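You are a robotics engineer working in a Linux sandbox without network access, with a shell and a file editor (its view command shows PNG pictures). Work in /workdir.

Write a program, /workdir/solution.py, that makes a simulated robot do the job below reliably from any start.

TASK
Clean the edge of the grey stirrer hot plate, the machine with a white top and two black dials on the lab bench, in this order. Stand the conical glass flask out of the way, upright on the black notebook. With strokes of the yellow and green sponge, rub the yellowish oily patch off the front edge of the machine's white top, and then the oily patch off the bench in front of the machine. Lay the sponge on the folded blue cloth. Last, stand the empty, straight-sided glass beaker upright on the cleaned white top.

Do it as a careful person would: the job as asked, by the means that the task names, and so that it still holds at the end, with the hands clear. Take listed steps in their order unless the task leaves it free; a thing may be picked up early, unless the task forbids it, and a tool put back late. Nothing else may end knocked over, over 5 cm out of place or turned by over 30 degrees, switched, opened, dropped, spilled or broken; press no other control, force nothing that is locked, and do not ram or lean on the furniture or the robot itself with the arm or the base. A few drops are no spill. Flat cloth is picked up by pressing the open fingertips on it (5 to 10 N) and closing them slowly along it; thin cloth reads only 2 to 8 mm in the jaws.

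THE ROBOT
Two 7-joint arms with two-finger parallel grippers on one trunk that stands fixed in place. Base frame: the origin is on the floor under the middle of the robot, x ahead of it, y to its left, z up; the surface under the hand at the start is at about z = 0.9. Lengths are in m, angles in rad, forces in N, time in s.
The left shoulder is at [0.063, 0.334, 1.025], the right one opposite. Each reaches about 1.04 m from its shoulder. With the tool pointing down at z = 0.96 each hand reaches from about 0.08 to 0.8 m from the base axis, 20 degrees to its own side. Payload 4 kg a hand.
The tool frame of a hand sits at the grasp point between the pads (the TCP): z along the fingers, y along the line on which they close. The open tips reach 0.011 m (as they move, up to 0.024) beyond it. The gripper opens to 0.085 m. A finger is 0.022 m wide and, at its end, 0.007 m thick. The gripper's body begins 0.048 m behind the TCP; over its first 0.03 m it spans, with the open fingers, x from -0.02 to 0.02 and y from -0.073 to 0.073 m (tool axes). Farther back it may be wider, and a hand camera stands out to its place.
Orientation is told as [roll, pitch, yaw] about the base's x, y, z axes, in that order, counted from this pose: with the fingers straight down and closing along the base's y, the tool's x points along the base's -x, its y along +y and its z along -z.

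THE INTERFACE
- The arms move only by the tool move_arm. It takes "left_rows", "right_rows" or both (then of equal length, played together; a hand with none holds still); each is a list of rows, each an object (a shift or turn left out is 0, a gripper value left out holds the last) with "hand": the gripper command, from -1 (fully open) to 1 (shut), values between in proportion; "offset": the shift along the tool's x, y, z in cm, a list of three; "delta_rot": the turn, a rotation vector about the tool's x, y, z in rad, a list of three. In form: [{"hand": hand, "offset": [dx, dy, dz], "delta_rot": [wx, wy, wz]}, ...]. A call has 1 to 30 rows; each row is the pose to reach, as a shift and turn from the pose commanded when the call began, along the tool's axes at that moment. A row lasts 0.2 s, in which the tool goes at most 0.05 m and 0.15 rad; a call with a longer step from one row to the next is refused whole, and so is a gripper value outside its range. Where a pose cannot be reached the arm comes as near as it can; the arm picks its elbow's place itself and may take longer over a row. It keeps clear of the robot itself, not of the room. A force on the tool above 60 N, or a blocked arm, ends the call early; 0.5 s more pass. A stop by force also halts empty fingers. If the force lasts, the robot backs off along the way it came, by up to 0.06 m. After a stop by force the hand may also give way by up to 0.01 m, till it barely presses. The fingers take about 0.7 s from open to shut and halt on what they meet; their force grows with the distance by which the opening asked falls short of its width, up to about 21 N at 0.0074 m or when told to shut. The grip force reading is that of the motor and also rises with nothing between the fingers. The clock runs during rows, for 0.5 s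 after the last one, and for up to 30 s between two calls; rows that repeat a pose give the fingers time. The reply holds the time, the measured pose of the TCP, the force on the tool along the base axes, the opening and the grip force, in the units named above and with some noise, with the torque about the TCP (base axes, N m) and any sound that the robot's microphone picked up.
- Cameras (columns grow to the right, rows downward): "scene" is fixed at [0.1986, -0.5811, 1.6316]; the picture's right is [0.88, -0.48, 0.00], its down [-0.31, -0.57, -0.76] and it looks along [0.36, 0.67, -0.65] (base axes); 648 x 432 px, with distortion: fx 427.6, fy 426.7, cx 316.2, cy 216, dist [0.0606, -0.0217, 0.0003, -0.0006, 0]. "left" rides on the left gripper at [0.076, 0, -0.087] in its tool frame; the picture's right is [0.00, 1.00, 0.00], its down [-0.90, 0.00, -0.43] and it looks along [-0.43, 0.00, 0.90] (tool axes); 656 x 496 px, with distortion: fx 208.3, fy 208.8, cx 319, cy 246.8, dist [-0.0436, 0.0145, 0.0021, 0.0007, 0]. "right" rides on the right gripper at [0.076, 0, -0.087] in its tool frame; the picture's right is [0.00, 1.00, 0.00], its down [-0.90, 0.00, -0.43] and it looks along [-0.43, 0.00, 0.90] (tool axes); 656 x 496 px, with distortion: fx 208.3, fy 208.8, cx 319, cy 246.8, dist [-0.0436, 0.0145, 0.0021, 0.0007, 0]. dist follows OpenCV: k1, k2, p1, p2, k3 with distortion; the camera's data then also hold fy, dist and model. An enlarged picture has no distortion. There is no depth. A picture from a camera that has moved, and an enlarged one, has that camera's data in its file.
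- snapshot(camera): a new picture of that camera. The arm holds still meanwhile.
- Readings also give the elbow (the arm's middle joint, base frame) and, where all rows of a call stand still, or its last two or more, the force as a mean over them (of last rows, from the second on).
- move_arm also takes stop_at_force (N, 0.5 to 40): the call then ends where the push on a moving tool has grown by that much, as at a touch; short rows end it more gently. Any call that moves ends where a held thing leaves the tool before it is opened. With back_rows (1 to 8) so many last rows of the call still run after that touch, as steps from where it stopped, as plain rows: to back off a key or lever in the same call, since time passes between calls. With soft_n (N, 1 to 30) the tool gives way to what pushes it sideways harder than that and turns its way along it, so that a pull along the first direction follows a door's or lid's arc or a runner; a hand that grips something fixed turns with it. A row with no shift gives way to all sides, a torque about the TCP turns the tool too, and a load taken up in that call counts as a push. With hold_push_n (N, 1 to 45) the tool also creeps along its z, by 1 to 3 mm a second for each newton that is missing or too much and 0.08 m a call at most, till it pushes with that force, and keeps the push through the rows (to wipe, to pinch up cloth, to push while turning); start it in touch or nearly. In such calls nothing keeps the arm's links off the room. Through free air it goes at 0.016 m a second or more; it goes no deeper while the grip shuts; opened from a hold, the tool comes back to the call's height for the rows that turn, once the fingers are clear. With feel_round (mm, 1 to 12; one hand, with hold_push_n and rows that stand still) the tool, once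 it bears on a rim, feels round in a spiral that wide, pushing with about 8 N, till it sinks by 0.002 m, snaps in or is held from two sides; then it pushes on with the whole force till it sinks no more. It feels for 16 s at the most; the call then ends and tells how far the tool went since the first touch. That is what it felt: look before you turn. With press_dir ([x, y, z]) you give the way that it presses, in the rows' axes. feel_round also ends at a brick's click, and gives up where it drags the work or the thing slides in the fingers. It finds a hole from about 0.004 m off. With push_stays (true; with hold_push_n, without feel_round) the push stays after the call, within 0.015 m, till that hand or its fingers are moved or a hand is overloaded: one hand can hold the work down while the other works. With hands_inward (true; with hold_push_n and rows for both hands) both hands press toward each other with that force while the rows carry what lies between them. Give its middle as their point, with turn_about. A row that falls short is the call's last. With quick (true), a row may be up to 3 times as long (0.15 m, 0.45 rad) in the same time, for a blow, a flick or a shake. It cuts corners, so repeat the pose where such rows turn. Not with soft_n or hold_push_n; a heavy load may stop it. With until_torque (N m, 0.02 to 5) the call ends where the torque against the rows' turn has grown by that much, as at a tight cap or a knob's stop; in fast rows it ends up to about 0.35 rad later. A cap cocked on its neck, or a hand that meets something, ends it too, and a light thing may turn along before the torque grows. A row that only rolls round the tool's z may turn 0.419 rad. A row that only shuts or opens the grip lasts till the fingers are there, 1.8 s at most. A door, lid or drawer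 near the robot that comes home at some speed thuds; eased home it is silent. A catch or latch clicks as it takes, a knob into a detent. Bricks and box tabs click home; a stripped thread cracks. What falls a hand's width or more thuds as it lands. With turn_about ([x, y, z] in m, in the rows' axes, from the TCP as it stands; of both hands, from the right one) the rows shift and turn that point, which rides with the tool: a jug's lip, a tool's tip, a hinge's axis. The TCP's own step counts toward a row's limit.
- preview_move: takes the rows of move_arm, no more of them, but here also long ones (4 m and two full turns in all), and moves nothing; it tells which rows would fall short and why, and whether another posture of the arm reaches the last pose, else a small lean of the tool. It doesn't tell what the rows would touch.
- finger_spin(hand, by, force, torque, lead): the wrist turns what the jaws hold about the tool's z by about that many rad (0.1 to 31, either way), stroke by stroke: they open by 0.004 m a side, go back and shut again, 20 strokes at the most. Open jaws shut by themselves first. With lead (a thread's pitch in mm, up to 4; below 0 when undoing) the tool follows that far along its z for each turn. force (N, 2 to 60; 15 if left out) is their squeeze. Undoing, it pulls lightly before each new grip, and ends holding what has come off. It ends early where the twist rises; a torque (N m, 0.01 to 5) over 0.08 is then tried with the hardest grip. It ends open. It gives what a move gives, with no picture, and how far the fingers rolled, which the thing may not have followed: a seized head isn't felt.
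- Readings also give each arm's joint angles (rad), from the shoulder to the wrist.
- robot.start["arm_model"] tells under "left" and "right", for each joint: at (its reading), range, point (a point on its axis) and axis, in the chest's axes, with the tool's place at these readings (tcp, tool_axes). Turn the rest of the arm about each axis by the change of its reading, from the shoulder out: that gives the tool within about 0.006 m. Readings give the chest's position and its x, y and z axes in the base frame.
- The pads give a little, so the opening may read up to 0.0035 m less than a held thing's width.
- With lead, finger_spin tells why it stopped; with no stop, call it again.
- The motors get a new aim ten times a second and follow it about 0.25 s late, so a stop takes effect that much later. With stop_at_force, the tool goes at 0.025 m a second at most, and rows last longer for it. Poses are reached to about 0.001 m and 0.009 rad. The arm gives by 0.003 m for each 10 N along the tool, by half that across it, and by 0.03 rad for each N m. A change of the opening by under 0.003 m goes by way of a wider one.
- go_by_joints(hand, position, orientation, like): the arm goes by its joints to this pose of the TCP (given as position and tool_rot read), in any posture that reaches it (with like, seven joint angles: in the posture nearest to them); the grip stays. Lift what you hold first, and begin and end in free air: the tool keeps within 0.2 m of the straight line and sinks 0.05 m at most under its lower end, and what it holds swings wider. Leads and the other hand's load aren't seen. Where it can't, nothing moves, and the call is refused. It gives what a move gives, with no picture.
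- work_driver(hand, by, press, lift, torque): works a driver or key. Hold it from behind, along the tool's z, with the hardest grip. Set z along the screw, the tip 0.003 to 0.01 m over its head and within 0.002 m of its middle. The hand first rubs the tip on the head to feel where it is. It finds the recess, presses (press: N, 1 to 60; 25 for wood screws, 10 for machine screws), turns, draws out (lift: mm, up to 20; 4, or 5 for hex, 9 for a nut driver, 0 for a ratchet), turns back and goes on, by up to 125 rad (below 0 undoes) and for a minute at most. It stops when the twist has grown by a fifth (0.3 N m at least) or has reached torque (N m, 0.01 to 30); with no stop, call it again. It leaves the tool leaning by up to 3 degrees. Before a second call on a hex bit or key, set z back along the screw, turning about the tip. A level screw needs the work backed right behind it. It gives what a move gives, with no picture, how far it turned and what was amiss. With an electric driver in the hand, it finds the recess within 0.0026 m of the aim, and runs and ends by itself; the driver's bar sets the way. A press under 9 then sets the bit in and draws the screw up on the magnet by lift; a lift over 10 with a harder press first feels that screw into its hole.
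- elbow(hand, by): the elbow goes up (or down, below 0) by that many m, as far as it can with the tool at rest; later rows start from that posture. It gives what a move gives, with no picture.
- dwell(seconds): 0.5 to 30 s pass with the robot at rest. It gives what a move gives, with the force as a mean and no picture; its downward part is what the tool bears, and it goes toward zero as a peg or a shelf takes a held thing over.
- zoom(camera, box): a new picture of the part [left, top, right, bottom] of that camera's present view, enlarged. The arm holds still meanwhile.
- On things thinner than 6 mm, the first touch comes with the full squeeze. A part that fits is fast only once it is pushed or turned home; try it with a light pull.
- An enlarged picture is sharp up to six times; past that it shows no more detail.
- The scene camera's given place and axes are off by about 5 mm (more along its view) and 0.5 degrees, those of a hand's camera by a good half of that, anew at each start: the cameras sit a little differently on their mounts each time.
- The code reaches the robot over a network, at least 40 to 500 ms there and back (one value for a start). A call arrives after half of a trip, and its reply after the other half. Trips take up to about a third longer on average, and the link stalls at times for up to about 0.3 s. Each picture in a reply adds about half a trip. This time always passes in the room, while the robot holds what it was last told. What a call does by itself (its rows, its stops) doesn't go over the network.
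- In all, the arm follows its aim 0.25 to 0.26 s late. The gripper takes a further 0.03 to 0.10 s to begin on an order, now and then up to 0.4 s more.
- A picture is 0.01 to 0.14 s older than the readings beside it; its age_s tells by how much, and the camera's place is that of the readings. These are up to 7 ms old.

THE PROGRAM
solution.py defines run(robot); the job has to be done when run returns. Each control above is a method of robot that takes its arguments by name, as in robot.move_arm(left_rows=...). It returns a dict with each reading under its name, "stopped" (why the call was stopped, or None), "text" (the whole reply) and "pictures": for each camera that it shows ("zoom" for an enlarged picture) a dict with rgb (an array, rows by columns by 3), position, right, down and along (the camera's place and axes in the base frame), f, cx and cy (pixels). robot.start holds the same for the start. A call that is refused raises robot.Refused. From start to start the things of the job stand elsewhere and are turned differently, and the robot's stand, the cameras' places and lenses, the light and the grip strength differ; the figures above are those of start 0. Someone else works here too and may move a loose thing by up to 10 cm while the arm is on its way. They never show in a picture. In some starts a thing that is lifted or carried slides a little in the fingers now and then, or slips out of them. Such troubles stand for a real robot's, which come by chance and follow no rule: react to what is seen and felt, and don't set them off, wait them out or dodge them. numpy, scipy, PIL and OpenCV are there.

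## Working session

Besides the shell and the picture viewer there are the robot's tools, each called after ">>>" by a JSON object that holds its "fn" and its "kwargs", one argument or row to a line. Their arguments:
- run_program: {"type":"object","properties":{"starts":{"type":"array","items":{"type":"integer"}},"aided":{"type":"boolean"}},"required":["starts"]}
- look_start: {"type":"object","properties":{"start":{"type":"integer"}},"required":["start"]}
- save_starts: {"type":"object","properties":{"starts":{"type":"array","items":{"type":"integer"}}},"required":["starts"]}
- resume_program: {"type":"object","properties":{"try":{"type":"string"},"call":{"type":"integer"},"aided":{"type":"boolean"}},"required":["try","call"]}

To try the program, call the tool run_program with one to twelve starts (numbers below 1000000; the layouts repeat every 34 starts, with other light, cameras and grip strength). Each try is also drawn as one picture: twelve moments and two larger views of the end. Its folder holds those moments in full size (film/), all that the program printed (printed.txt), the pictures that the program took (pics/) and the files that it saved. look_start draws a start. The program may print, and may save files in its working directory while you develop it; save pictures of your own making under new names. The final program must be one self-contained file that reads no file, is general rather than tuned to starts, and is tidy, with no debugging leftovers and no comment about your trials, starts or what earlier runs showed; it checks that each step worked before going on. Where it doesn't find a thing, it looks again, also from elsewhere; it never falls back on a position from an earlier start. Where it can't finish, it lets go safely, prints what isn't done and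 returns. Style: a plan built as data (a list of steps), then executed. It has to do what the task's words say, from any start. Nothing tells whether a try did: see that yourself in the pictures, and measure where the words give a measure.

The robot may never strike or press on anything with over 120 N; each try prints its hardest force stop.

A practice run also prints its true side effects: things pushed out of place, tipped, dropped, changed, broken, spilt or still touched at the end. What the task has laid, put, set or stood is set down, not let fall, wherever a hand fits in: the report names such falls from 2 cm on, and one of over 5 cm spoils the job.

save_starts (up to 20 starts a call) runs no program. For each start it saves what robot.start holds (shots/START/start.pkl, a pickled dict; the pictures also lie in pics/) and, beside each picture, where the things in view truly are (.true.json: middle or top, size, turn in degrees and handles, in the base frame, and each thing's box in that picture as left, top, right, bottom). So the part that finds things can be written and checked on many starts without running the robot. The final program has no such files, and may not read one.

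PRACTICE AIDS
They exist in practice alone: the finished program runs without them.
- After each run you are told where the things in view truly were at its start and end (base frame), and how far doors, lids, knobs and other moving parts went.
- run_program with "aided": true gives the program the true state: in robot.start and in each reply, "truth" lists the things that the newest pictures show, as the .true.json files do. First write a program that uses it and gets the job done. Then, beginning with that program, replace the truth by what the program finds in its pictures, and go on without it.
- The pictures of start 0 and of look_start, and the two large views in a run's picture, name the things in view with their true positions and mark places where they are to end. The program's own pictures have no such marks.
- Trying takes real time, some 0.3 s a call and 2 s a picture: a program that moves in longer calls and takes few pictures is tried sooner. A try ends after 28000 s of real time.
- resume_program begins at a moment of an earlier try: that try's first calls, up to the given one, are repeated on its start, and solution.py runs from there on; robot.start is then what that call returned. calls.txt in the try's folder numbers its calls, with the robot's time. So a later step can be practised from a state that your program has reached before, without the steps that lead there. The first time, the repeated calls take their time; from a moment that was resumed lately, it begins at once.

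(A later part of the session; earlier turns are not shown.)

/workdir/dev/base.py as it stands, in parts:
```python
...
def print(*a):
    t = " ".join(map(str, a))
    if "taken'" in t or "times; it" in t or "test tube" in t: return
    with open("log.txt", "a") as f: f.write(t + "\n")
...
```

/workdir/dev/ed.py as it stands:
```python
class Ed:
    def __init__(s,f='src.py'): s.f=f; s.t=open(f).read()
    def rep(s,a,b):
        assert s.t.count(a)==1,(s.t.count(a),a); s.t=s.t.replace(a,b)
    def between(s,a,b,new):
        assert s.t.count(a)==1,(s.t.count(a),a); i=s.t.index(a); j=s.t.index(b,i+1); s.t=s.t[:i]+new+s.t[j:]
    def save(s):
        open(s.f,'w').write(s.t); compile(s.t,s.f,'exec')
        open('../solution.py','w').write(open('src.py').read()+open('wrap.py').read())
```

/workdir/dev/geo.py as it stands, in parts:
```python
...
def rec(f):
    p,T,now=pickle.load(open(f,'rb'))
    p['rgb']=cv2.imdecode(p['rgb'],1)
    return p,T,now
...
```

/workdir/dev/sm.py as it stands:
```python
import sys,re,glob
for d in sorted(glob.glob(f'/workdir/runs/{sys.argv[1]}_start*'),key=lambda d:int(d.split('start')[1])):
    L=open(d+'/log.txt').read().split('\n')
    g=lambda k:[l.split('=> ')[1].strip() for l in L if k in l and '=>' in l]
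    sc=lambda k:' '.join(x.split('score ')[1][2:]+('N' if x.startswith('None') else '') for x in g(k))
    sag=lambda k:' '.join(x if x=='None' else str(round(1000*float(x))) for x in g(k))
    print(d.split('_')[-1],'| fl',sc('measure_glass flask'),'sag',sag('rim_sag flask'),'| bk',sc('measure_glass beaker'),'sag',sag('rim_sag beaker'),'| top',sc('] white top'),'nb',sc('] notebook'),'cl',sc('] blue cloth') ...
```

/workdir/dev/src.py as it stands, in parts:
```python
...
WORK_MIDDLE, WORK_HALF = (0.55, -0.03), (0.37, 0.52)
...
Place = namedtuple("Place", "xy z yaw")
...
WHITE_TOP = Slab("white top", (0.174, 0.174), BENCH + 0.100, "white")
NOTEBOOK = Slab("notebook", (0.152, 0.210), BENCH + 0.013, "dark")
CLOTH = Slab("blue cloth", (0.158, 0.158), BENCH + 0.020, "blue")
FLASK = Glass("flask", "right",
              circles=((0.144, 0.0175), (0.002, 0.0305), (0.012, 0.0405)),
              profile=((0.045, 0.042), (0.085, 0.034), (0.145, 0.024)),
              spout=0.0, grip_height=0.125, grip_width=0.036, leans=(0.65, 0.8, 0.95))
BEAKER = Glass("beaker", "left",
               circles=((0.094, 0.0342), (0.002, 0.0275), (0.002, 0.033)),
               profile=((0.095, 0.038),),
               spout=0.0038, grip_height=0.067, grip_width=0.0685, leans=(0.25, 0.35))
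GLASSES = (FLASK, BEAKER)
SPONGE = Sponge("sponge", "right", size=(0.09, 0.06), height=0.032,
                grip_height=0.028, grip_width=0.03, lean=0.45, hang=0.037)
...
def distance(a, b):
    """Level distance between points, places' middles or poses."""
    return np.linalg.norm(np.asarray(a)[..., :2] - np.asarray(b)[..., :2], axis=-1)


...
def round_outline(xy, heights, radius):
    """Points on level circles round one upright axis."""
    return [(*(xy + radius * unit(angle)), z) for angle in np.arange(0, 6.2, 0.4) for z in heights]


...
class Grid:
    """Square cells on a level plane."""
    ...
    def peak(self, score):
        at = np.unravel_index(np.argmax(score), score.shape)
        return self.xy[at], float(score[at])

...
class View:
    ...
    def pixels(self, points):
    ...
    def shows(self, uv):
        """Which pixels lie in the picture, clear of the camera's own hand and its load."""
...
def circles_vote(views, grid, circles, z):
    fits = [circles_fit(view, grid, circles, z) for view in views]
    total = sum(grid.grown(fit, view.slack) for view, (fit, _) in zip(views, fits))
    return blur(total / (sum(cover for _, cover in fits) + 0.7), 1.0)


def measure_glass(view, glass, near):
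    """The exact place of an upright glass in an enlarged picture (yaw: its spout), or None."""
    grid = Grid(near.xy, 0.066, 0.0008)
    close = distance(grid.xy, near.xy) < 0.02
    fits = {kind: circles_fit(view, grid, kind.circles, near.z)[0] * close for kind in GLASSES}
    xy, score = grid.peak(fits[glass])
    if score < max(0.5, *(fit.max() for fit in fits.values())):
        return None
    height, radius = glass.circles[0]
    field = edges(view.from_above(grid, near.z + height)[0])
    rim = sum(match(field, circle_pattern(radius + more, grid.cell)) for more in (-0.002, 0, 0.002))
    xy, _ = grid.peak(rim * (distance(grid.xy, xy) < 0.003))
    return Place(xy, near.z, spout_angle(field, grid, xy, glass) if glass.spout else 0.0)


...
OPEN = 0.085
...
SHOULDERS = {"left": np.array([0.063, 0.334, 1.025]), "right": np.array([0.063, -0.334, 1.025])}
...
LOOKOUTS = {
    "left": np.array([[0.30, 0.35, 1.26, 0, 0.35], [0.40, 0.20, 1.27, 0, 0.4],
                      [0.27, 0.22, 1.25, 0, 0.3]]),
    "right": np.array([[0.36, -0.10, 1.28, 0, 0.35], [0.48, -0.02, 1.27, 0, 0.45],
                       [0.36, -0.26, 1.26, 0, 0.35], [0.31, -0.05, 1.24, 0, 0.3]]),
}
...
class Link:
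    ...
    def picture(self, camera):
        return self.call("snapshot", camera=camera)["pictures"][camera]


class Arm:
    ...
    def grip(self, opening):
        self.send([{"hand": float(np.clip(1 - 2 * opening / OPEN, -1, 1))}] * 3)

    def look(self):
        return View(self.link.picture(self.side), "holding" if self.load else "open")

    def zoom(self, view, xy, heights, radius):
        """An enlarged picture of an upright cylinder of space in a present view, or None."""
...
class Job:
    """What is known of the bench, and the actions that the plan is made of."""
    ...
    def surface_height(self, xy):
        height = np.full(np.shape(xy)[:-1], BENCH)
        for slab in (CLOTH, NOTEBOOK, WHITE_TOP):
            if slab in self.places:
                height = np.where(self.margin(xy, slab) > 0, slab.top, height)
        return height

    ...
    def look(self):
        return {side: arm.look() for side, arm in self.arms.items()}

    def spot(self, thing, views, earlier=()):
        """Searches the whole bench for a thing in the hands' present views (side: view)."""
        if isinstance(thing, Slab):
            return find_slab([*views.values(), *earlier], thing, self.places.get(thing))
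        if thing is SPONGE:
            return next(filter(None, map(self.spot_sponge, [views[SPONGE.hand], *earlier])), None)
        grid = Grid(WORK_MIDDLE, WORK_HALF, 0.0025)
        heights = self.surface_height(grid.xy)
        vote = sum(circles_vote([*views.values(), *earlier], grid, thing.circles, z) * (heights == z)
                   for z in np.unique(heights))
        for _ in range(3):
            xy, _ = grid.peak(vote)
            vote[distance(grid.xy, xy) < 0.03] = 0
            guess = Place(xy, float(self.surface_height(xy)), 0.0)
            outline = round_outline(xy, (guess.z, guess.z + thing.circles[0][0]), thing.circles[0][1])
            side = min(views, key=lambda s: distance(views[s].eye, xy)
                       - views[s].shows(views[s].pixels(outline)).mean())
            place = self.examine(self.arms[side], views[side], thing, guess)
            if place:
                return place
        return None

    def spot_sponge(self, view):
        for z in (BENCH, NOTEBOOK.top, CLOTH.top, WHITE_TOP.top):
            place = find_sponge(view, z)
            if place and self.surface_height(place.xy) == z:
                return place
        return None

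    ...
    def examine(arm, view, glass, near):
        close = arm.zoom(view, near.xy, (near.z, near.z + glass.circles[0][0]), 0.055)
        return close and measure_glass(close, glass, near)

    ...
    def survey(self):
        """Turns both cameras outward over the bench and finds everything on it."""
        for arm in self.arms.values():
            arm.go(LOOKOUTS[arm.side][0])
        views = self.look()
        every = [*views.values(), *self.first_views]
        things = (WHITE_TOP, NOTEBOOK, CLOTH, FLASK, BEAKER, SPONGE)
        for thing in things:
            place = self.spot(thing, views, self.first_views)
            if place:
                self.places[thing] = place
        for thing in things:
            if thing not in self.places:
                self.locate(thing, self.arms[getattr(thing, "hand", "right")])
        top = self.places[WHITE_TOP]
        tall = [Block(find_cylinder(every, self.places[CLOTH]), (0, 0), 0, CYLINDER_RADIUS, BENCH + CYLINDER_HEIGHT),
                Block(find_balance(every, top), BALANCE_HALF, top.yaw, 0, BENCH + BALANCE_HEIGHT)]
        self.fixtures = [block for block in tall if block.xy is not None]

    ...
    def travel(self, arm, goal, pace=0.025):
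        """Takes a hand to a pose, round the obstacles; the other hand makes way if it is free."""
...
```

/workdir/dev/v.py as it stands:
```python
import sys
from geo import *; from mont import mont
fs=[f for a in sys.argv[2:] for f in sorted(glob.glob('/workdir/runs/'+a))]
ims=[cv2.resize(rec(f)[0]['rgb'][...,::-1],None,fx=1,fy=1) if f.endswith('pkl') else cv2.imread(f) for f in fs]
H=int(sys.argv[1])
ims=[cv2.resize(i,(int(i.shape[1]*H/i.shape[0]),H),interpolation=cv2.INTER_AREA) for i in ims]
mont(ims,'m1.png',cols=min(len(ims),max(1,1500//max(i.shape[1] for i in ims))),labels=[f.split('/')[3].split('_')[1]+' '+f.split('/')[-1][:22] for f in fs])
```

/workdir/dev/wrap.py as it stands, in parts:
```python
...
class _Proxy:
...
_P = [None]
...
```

```bash
cd /workdir; python3 dev/sm.py 016; grep -n "STEP see that" -m1 -A22 runs/016_start34/log.txt | cut -c1-150; echo; awk '/STEP lay the sponge/{f=1} f&&/touch_down/{g=1} g' runs/016_start39/log.txt | grep -E "\* sponge|release|find_sponge|STEP|touch" | cut -c1-100 | head -50
```

```text
start20 | fl 77 86 87 60 67 68 sag -9 -3 3 0 | bk 75 75 75 85 95 87 sag 0 0 0 3 0 | top 74 75 97 nb 68 41 61 87 87 cl 64 75 46 49 45 cyl 51 bal 57 | oil 581 0 0 2619 0 0 | room 0.018
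start23 | fl 37N 22N 41N 37N 41N 23N 37N 41N 23N 81 86 62 41N 71 36N 71 sag -6 9 9 6 | bk 31N 74 74 74 84 83 95 77 sag 3 6 6 6 3 | top 68 75 83 nb 69 41 60 88 87 cl 54 71 45 41 41 cyl 57 bal 52 | oil 1614 0 0 2522 0 0 | room 0.0253
start34 | fl 73 85 84 61 88 88 88 87 88 sag -9 3 6 3 | bk 86N 39N 36N 86N 36N 39N 86N 35N 39N 34N 70 85N 86N 13N 23N 85N 13N 23N 28N 33N 37N 73 85N 85N 25N 23N 85N 25N 23N 33N 38N 21N 73 sag  | top 72 nb 68 40 60 88 88 88 88 88 cl 63 75 47 cyl 50 bal 51 | oil 377 0 0 2614 0 0 | room 0.0128
start35 | fl 80 82 84 63 59 34N 25N 59 sag 0 15 15 12 | bk 79 79 79 88 94 84 sag -3 0 0 0 0 | top 59 79 75 nb 65 22 69 66 75 75 cl 56 73 47 40 38 cyl 55 bal 49 | oil 758 0 0 2394 0 0 | room 0.0251
start36 | fl 78 83 64 73 34N 73 sag -3 12 15 6 | bk 76 76 76 85 84 93 81 sag -6 -6 -3 -3 -6 | top 77 79 97 nb 74 34 67 67 83 83 cl 51 74 48 35 30 cyl 56 bal 57 | oil 304 0 0 3601 0 0 | room 0.0184
start37 | fl 70 86 61 86N 62 34N 62 sag -9 0 0 3 | bk 89 90 90 86 95 76 sag 0 0 0 3 0 | top 77 76 89 nb 71 40 60 88 88 cl 62 74 45 42 41 cyl 60 bal 54 | oil 1504 0 0 2549 0 0 | room 0.0249
start38 | fl 76 83 60 44N 27N 39N 40N 27N 29N sag -3 6 9 0 | bk 78 78 78 85 95 81 sag 6 6 9 6 6 | top 68 77 89 nb 70 37 59 81 81 cl 63 75 47 46 45 cyl 58 bal 54 | oil 0 0 2454 0 0 | room 0.0181
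start39 | fl 74 85 63 65 65 66 sag -9 3 3 3 | bk 73 74 75 11N 58 74 94 88 sag -6 12 12 15 9 | top 76 73 95 nb 65 29 58 81 81 81 cl 67 75 47 45 75 47 48 45 cyl 52 bal 55 | oil 1700 0 0 2531 0 0 | room 0.025
307:STEP see that the flask and the sponge stay put
308-      * test tube rack [0.888, -0.25, 1.257] 0 -90.0
309-  230 418.3 r rest 8 [0.5056, -0.132, 1.2809] [0.002, 0.456, -2.714] F [-0.3, -0.6, -0.6] w 0.0851 0.0 el [0.12, -0.31, 1.44] q [0.5, 0.1, 0.1, 1.
310-  231 420.1 r rest J [0.4422, -0.167, 1.2801] [-0.005, 0.503, -2.928] F [0.3, -0.3, -0.6] w 0.0851 0.1 el [0.04, -0.35, 1.44] q [0.5, -0.1, 0.0, 1
311-      * test tube rack [0.478, -0.44, 0.937] 0 -90.0
312-  232 422.0 r rest J [0.3804, -0.2003, 1.2802] [0.003, 0.548, -3.136] F [-0.8, -0.7, -0.4] w 0.0851 0.2 el [-0.02, -0.38, 1.44] q [0.5, -0.2, -0.1
313-    > 234 find_slab [., .] notebook (0.4660 -0.2020 z0.913 yaw90) => (0.4700 -0.1980 z0.913 yaw90) score 0.88
314-    > 235 measure_glass flask (0.3400 0.3525 z0.900 yaw0) => (0.3408 0.3485 z0.900 yaw0) score 0.88
315-    > choose glass_grasp [[0.3225, 0.3037, 1.0887, 1.1842, 0.65], [0.3408, 0.3485, 1.025, 1.1842, 0.65], [0.3408, 0.3485, 1.05, 1.1842, 0.65]] roo
316-SETBACK
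317-STEP free the left hand
318-STEP free the right hand
319-STEP see that the flask and the sponge stay put
320-    > 237 find_slab [., .] notebook (0.4700 -0.1980 z0.913 yaw90) => (0.4700 -0.1980 z0.913 yaw90) score 0.88
321-    > 238 measure_glass flask (0.3400 0.3525 z0.900 yaw0) => (0.3408 0.3485 z0.900 yaw0) score 0.88
322-    > choose glass_grasp [[0.3225, 0.3037, 1.0887, 1.1842, 0.65], [0.3408, 0.3485, 1.025, 1.1842, 0.65], [0.3408, 0.3485, 1.05, 1.1842, 0.65]] roo
323-SETBACK
324-STEP free the left hand
325-STEP free the right hand
326-STEP see that the flask and the sponge stay put
327-    > 240 find_slab [., .] notebook (0.4700 -0.1980 z0.913 yaw90) => (0.4700 -0.1980 z0.913 yaw90) score 0.88
328-    > 241 measure_glass flask (0.3400 0.3525 z0.900 yaw0) => (0.3408 0.3485 z0.900 yaw0) score 0.88
329-    > choose glass_grasp [[0.3225, 0.3037, 1.0887, 1.1842, 0.65], [0.3408, 0.3485, 1.025, 1.1842, 0.65], [0.3408, 0.3485, 1.05, 1.1842, 0.65]] roo

  145 289.8 r touch_down 14 [0.6285, -0.0529, 0.9562] [-0.004, 0.458, -2.682] F [-0.1, -0.6, 2.5] w 
  146 291.3 r release 3 [0.6286, -0.053, 0.9555] [-0.004, 0.458, -2.682] F [0.5, 0.0, 0.2] w 0.0421 
      * sponge [0.627, -0.052, 0.936] None None
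  147 292.9 r release 3 [0.6286, -0.053, 0.9556] [-0.002, 0.458, -2.682] F [-1.1, -0.1, 0.0] w 0.085
      * sponge [0.621, -0.051, 0.937] None None
  148 295.0 r release 7 [0.5972, -0.0698, 1.0274] [-0.002, 0.452, -2.682] F [0.1, 0.2, 0.5] w 0.085 
      * sponge [0.613, -0.05, 0.936] None None
    > 151 find_sponge 0.9000 => (0.6164 -0.0432 z0.900 yaw23) 
    > 151 find_sponge 0.9130 => (0.6110 -0.0467 z0.913 yaw23) 
    > 151 find_sponge 0.9200 => (0.6081 -0.0485 z0.920 yaw23) 
STEP see that the flask and the sponge stay put
      * sponge [0.598, -0.051, 0.936] None None
      * sponge [0.589, -0.052, 0.936] None None
      * sponge [0.584, -0.053, 0.936] None None
    > 157 find_sponge 0.9000 => (0.5908 -0.0427 z0.900 yaw17) 
    > 157 find_sponge 0.9130 => (0.5855 -0.0475 z0.913 yaw17) 
    > 157 find_sponge 0.9200 => (0.5828 -0.0499 z0.920 yaw17) 
    > 158 find_sponge 0.9000 => (0.5909 -0.0432 z0.900 yaw17) 
    > 158 find_sponge 0.9130 => (0.5857 -0.0474 z0.913 yaw17) 
    > 158 find_sponge 0.9200 => (0.5828 -0.0497 z0.920 yaw17) 
    > 164 find_sponge 0.9000 => (0.5824 -0.0494 z0.900 yaw17) 
    > 164 find_sponge 0.9130 => (0.5816 -0.0496 z0.913 yaw17) 
    > 164 find_sponge 0.9200 => (0.5811 -0.0502 z0.920 yaw17) 
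      * sponge [0.586, -0.05, 0.936] None None
      * sponge [0.586, -0.052, 0.991] None None
      * sponge [0.585, -0.051, 1.094] None None
      * sponge [0.525, -0.094, 1.095] None None
      * sponge [0.464, -0.136, 1.095] None None
      * sponge [0.635, -0.051, 0.954] None None
      * sponge [0.635, -0.051, 0.938] None None
  176 334.7 r touch_down 13 [0.6304, -0.0536, 0.9581] [-0.002, 0.452, -2.684] F [-0.2, 0.5, 2.8] w 0
  177 336.1 r release 3 [0.6297, -0.0539, 0.9573] [-0.002, 0.452, -2.684] F [-0.7, 0.2, 0.3] w 0.041
      * sponge [0.63, -0.053, 0.936] None None
  178 337.8 r release 3 [0.6296, -0.0539, 0.9572] [-0.002, 0.452, -2.684] F [0.0, -0.4, 0.1] w 0.085
      * sponge [0.626, -0.052, 0.936] None None
  179 339.9 r release 7 [0.5991, -0.069, 1.0292] [-0.002, 0.452, -2.684] F [0.2, -0.4, 0.7] w 0.0852
    > 182 find_sponge 0.9000 => (0.6335 -0.0452 z0.900 yaw24) 
    > 182 find_sponge 0.9130 => (0.6271 -0.0483 z0.913 yaw25) 
    > 182 find_sponge 0.9200 => (0.6235 -0.0502 z0.920 yaw25) 
STEP free the left hand
STEP free the right hand
STEP see that the flask and the sponge stay put
    > 188 find_sponge 0.9000 => (0.6347 -0.0433 z0.900 yaw24) 
    > 188 find_sponge 0.9130 => (0.6280 -0.0476 z0.913 yaw25) 
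    > 188 find_sponge 0.9200 => (0.6244 -0.0499 z0.920 yaw25) 
STEP stand the beaker on the white top
  216 382.6 l touch_down 15 [0.5744, 0.1695, 1.0672] [0.0, 0.251, 2.827] F [-0.4, 0.3, 0.9] w 0.0699
  217 384.1 l release 3 [0.5744, 0.1696, 1.0673] [0.0, 0.251, 2.827] F [-0.1, 0.7, -0.8] w 0.0778 0.
  218 385.5 l release 3 [0.5744, 0.1696, 1.0673] [0.0, 0.251, 2.827] F [-0.2, 0.5, 0.0] w 0.0847 0.2
  219 387.6 l release 7 [0.5548, 0.1763, 1.145] [0.0, 0.251, 2.827] F [1.7, 0.2, 0.4] w 0.0847 0.0 e
```

```bash
cd /workdir/dev; python3 - <<'E'
from ed import Ed
e=Ed()
e.rep('''    if score < max(0.5, *(fit.max() for fit in fits.values())):
''','''    if score < 0.5 or any(fit.max() > score + 0.1 for fit in fits.values()):
''')
e.between('''        grid = Grid(WORK_MIDDLE, WORK_HALF, 0.0025)
        heights''','''    def spot_sponge''','''        for guess in self.guesses(thing, [*views.values(), *earlier]):
            height, radius = thing.circles[0]
            outline = round_outline(guess.xy, (guess.z, guess.z + height), radius)
            side = min(views, key=lambda s: distance(views[s].eye, guess.xy)
                       - views[s].shows(views[s].pixels(outline)).mean())
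            place = self.examine(self.arms[side], views[side], thing, guess)
            if place:
                return place
        return None

    def guesses(self, glass, views):
        """Yields where a glass may stand: where it was, then where its circles show best."""
        if glass in self.places:
            yield self.places[glass]
        grid = Grid(WORK_MIDDLE, WORK_HALF, 0.0025)
        heights = self.surface_height(grid.xy)
        vote = sum(circles_vote(views, grid, glass.circles, z) * (heights == z) for z in np.unique(heights))
        for other in set(GLASSES) & set(self.places) - {glass}:
            vote[distance(grid.xy, self.places[other].xy) < 0.06] = 0
        for _ in range(3):
            xy, _ = grid.peak(vote)
            vote[distance(grid.xy, xy) < 0.03] = 0
            yield Place(xy, float(self.surface_height(xy)), 0.0)

''')
e.rep('things = (WHITE_TOP, NOTEBOOK, CLOTH, FLASK, BEAKER, SPONGE)','things = (WHITE_TOP, NOTEBOOK, CLOTH, BEAKER, FLASK, SPONGE)')
e.save()
E
grep -n "measure_glass flask" ../runs/016_start38/log.txt | cut -c1-120; grep -n -B3 -A12 "score 0.11" ../runs/016_start39/log.txt | cut -c1-120; ls ../runs/009_start4 | tail -4; ls ../runs/009_start4/film | tail -3
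```

```text
7:    > 5 measure_glass flask (0.5950 0.1200 z1.000 yaw0) => (0.5974 0.1192 z1.000 yaw0) score 0.76
19:    > 13 measure_glass flask (0.5974 0.1192 z1.000 yaw0) => (0.5974 0.1208 z1.000 yaw0) score 0.83
49:    > 34 measure_glass flask (0.4700 -0.2540 z0.913 yaw0) => (0.4676 -0.2548 z0.913 yaw0) score 0.60
245:    > 154 measure_glass flask (0.3400 0.2075 z0.900 yaw0) => None score 0.44
246:    > 155 measure_glass flask (0.5675 -0.0850 z0.900 yaw0) => None score 0.27
247:    > 156 measure_glass flask (0.7950 -0.0750 z0.900 yaw0) => None score 0.39
294:    > 190 measure_glass flask (0.6250 0.1225 z1.000 yaw0) => None score 0.40
295:    > 191 measure_glass flask (0.5675 -0.0850 z0.900 yaw0) => None score 0.27
296:    > 192 measure_glass flask (0.4800 -0.3700 z0.900 yaw0) => None score 0.29
324-  190 352.1 l line_up 3 [0.3395, 0.2684, 1.2594] [0.0, 0.251, 2.909] F [-0.2, 1.1, -0.8] w 0.0851 0.2 el [-0.02, 0.3
325-      * lab beaker [0.313, 0.222, 0.947] 0 -50.0
326-  191 354.8 l line_up 10 [0.3391, 0.2683, 1.0427] [0.0, 0.249, 2.909] F [0.4, 0.1, -0.2] w 0.0851 0.0 el [-0.03, 0.3
327:    > 193 measure_glass beaker (0.3582 0.2633 z0.900 yaw24) => None score 0.11
328-    > 196 measure_glass beaker (0.3175 0.2250 z0.900 yaw0) => (0.3183 0.2218 z0.900 yaw129) score 0.58
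329-    > choose glass_grasp [[0.3002, 0.2298, 1.0445, -0.4141, 0.25], [0.3183, 0.2218, 0.967, -0.4141, 0.25], [0.3183, 
330-  197 358.2 l line_up 3 [0.3188, 0.2489, 1.0453] [0.0, 0.251, 2.82] F [0.4, 0.4, -0.6] w 0.0851 0.0 el [-0.05, 0.34,
331-  198 359.4 l line_up 3 [0.2999, 0.2295, 1.0453] [0.0, 0.251, 2.726] F [0.0, -0.3, -0.4] w 0.0851 0.0 el [-0.06, 0.3
332-    > 200 measure_glass beaker (0.3183 0.2218 z0.900 yaw129) => (0.3151 0.2210 z0.900 yaw333) score 0.74
333-    > 200 camera_skew [0.2999, 0.2295, 1.0453, -0.4156, 0.251] => [0.0003, 0.0007] 
334-  201 361.8 l take_glass 5 [0.3033, 0.2256, 1.0194] [0.0, 0.249, 2.726] F [0.3, 0.9, 0.1] w 0.0851 0.0 el [-0.05, 0.
335-  202 364.7 l take_glass 11 [0.3141, 0.2206, 0.9668] [0.0, 0.249, 2.726] F [0.4, 0.2, 0.5] w 0.0851 0.0 el [-0.0, 0.
336-    > 203 rim_sag beaker [0.3141, 0.2206, 0.9668, -0.4156, 0.249] => -0.0060 
337-  204 366.7 l take_glass 3 [0.314, 0.2207, 0.9672] [0.002, 0.249, 2.726] F [-1.5, 0.0, 0.4] w 0.0699 44.1 el [-0.0, 
338-    > 205 rim_sag beaker [0.314, 0.2207, 0.9672, -0.4161, 0.249] => 0.0120 
339-      * lab beaker [0.313, 0.222, 1.01] 0 -50.0
x_243_line_up_left.pkl
x_244_examine_left_zoom.pkl
x_247_take_glass_left.pkl
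x_250_held_sag_left.pkl
09_328s.png
10_411s.png
11_499s.png
```

```bash
cd /workdir/dev; tail -5 ../runs/009_start4/calls.txt | cut -c1-200; sed -n 380,392p ../runs/009_start4/log.txt | cut -c1-330; cat > stage.py <<'E'
import sys
open('../solution.py','w').write(open('src.py').read()+open('wrap.py').read()+open(sys.argv[1]).read())
E
cat > s1.py <<'E'

def run(robot):
    _P[0] = _Proxy(robot)
    r = _P[0]
    if not robot.start.get("pictures") or "left" not in robot.start["pictures"] or "right" not in robot.start["pictures"]:
        r.start = dict(robot.start, pictures={s: r.snapshot(camera=s)["pictures"][s] for s in SHOULDERS})
    job = Job(r); arm = job.arms["left"]
    arm.grip(OPEN)
    for pose in (*LOOKOUTS["left"], [0.26, 0.30, 1.10, 0, 0.35], [0.28, 0.26, 1.06, 0.8, 0.3], [0.30, 0.30, 1.06, -0.8, 0.1]):
        try:
            job.travel(arm, np.array(pose)); v = arm.look(); arm.zoom(v, np.array([0.304, 0.295]), (0.9, 0.97), 0.08)
        except Setback as s: print(s)
    job.link.picture("scene")
E
python3 stage.py s1.py
```

```text
257 489.1 s move_arm
258 490.6 s move_arm
259 492.6 s move_arm
260 495.6 s move_arm
261 498.5 s move_arm
  248 467.5 l take_glass 3 [0.3432, 0.2063, 0.9667] [0.0, 0.249, 2.709] F [0.4, -0.6, 0.1] w 0.069 44.2 el [0.04, 0.34, 1.44]  
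      * lab beaker [0.345, 0.208, 1.01] 0 -164.0
  249 469.8 l lift_glass 9 [0.3436, 0.2071, 1.0294] [0.0, 0.248, 2.709] F [0.0, -0.6, -0.5] w 0.069 43.3 el [0.0, 0.35, 1.44]  
    > 250 rim_sag beaker [0.3436, 0.2071, 1.0294, -0.4326, 0.248] => 0.0000 
      * lab beaker [0.304, 0.295, 0.936] 89 -174.0
  251 472.3 l lift_glass 9 [0.3419, 0.2065, 1.0879] [0.0, 0.248, 2.709] F [-0.4, 0.1, 0.4] w 0.0568 0.0 el [-0.02, 0.34, 1.44] stopped in row 9 (left hand): the held thing left the tool; the commanded p 
SETBACK
STEP free the left hand
  252 473.7 l put_back 3 [0.3419, 0.2065, 1.088] [0.0, 0.248, 2.709] F [0.9, -0.2, 0.3] w 0.085 0.1 el [-0.02, 0.34, 1.44]  
  253 475.2 l put_back 5 [0.33, 0.2118, 1.1372] [0.0, 0.25, 2.709] F [0.7, -0.8, 0.9] w 0.085 0.0 el [-0.03, 0.35, 1.43]  
STEP free the right hand
      * sponge [0.445, -0.068, 0.967] None None
  254 481.0 r put_back 26 [0.4401, -0.068, 0.9873] [0.0, 0.454, -3.061] F [-0.2, -0.3, 0.6] w 0.032 10.0 el [0.14, -0.29, 1.44]  
```

>>> {"fn": "resume_program", "kwargs": {
  "try": "009_start4",
  "call": 260,
  "aided": true
}}

```text
start 4: the program ran to its end; ended at 531 s after 35 calls; force stops 0; side effects: beaker tipped; picture: runs/017_start4/film.png
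truly, at the start (base frame, m): conical flask middle [0.597, 0.121, 1.072], turned -146.0 degrees; notebook middle [0.47, -0.26, 0.906], turned 90.0 degrees; sponge middle [0.441, -0.068, 0.916]; folded cleaning cloth middle [0.69, -0.11, 0.91], turned 90.0 degrees; lab beaker middle [0.342, 0.202, 0.947], turned -172.0 degrees; plate top [0.628, 0.12, 1.0], turned -90.0 degrees; stirrer plate heat dial middle [0.471, 0.165, 0.95], turned to 270.0 degrees (shut 270.0, open 0.0); lab balance side door middle [0.568, 0.289, 1.091], slid to 0.0 (shut 0.0, open 0.108); stirrer plate stir dial middle [0.471, 0.075, 0.95], turned to 0.0 degrees (shut 0.0, open 180.0); lab balance tare button middle [0.423, 0.328, 0.951], slid to -0.0 (shut 0.0, open 0.002); stirring rod middle [0.318, -0.3, 0.903], turned -87.0 degrees; stirrer plate middle [0.613, 0.12, 0.95], turned -90.0 degrees; balance pan middle [0.568, 0.39, 0.993], turned 90.0 degrees; lab balance middle [0.543, 0.39, 1.055], turned -90.0 degrees; measuring cylinder middle [0.668, -0.27, 1.025], turned -90.0 degrees
truly, at the end (base frame, m): conical flask middle [0.474, -0.251, 0.985], turned 176.0 degrees; notebook middle [0.47, -0.26, 0.906], turned 90.0 degrees; sponge middle [0.442, -0.067, 0.916]; folded cleaning cloth middle [0.69, -0.11, 0.91], turned 90.0 degrees; lab beaker middle [0.304, 0.295, 0.936], turned -174.0 degrees; plate top [0.628, 0.12, 1.0], turned -90.0 degrees; lab balance tare button middle [0.423, 0.328, 0.951], slid to -0.0 (shut 0.0, open 0.002); stirrer plate heat dial middle [0.471, 0.165, 0.95], turned to 270.0 degrees (shut 270.0, open 0.0); lab balance side door middle [0.568, 0.289, 1.091], slid to 0.0 (shut 0.0, open 0.108); balance pan middle [0.568, 0.39, 0.993], turned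 90.0 degrees; stirrer plate stir dial middle [0.471, 0.075, 0.95], turned to 0.0 degrees (shut 0.0, open 180.0); lab balance middle [0.543, 0.39, 1.055], turned -90.0 degrees; stirrer plate middle [0.613, 0.12, 0.95], turned -90.0 degrees; stirring rod middle [0.318, -0.3, 0.903], turned -87.0 degrees; top lab bench drawer middle [0.567, 0.241, 0.776], slid to 0.0 (shut 0.0, open 0.525); measuring cylinder middle [0.668, -0.27, 1.025], turned -90.0 degrees
truly, parts that move: stirrer plate heat dial turns from 270 (shut) to 0 (open) degrees: 270 at the start, 270 to 270 on the way, 270 at the end; lab balance side door slides from 0 (shut) to 108 (open) mm: 0 at the start, 0 to 0 on the way, 0 at the end; stirrer plate stir dial turns from 0 (shut) to 180 (open) degrees: 0 at the start, 0 to 0 on the way, 0 at the end; lab balance tare button slides from 0 (shut) to 2 (open) mm: -0 at the start, -0 to -0 on the way, -0 at the end; right lab bench gas tap turns from 0 (shut) to 88 (open) degrees: 0 at the start, 0 to 0 on the way, 0 at the end; top lab bench drawer slides from 0 (shut) to 525 (open) mm: 0 at the start, 0 to 0 on the way, 0 at the end; second lab bench drawer slides from 0 (shut) to 525 (open) mm: 0 at the start, 0 to 0 on the way, 0 at the end
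```

```bash
cd /workdir/dev; ls ../runs/017_start4/*.pkl | xargs -n1 basename | tr '\n' ' '; python3 v.py 280 '017_start4/x_*left*.pkl' '017_start4/x_*scene*.pkl'; python3 -c "
from geo import *
p,T,n=rec(sorted(glob.glob('../runs/017_start4/x_*left.pkl'))[-1]); print(T['lab beaker'])"
```

```text
x_001_start_left.pkl x_002_start_right.pkl x_004_start_left.pkl x_005_start_left_zoom.pkl x_012_start_left.pkl x_013_start_left_zoom.pkl x_017_start_left.pkl x_018_start_left_zoom.pkl x_022_start_left.pkl x_023_start_left_zoom.pkl x_027_start_left.pkl x_028_start_left_zoom.pkl x_033_start_left.pkl x_034_start_left_zoom.pkl x_035_start_scene.pkl {'name': 'lab beaker', 'centre': [0.304, 0.295, 0.936], 'size': [0.075, 0.071, 0.095], 'yaw': -174.0, 'tilt': 89, 'foot_top_z': [0.885, 0.987]}
```

View /workdir/dev/m1.png

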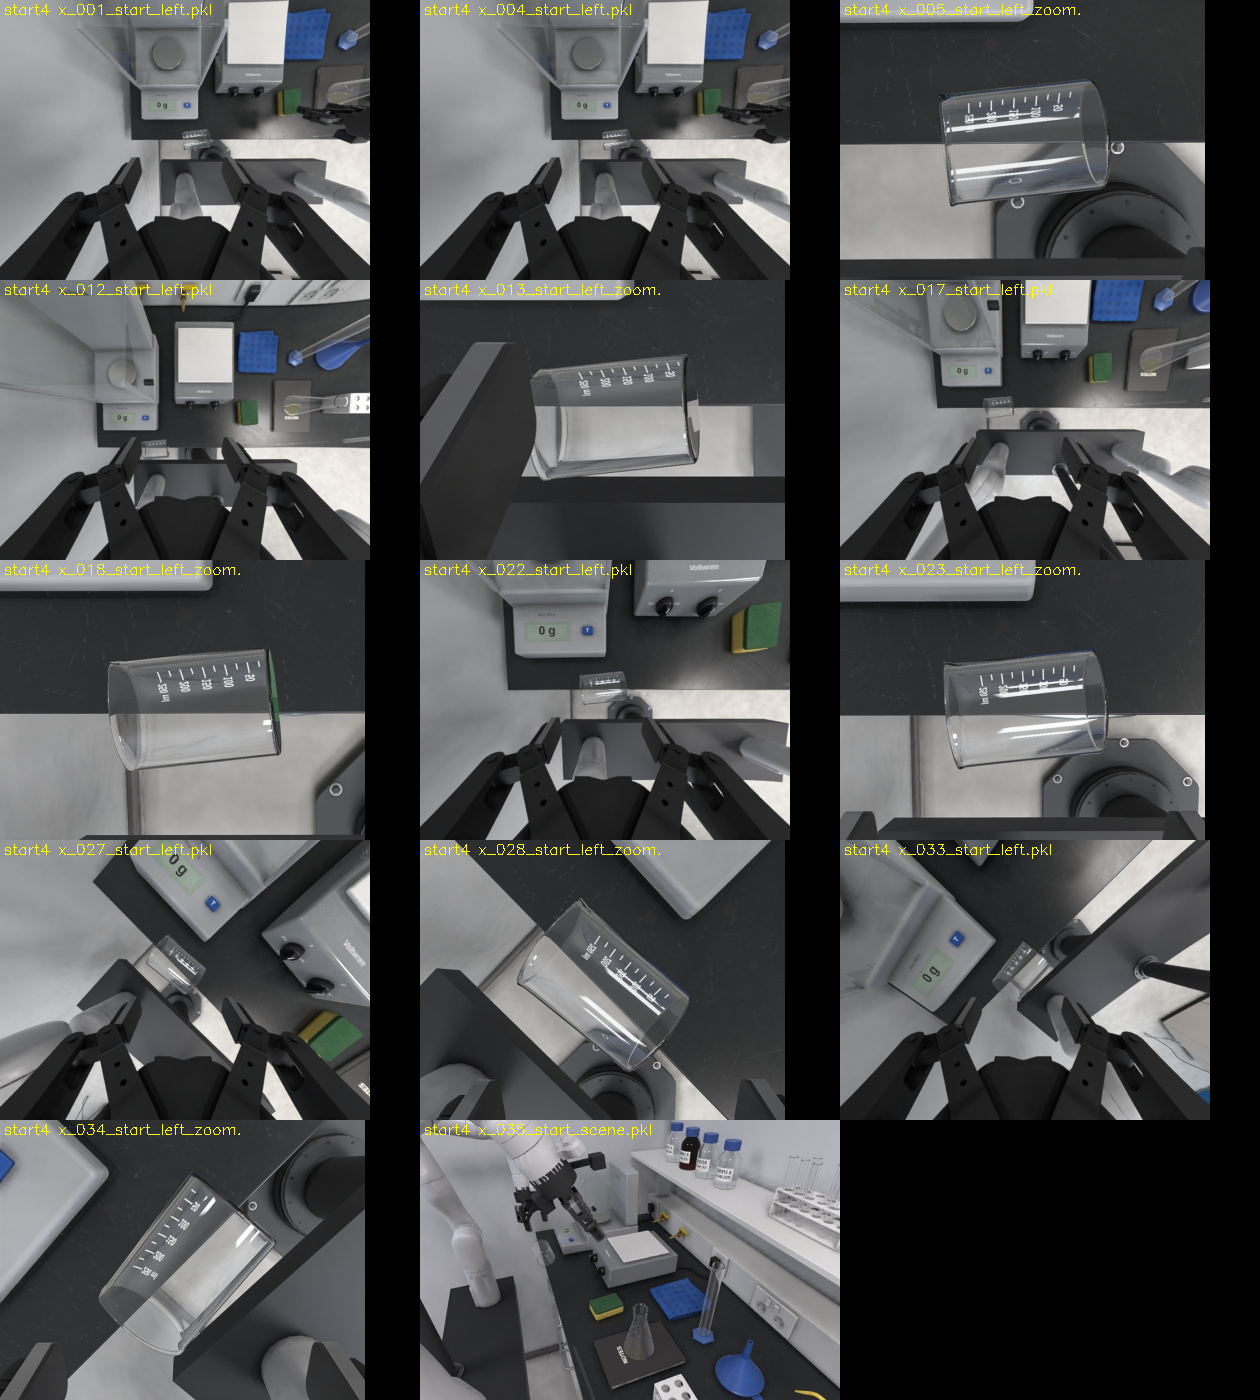

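```bash
cd /workdir/dev; python3 -c "
from ed import Ed
Ed().save()"
```

```text
(no output)
```

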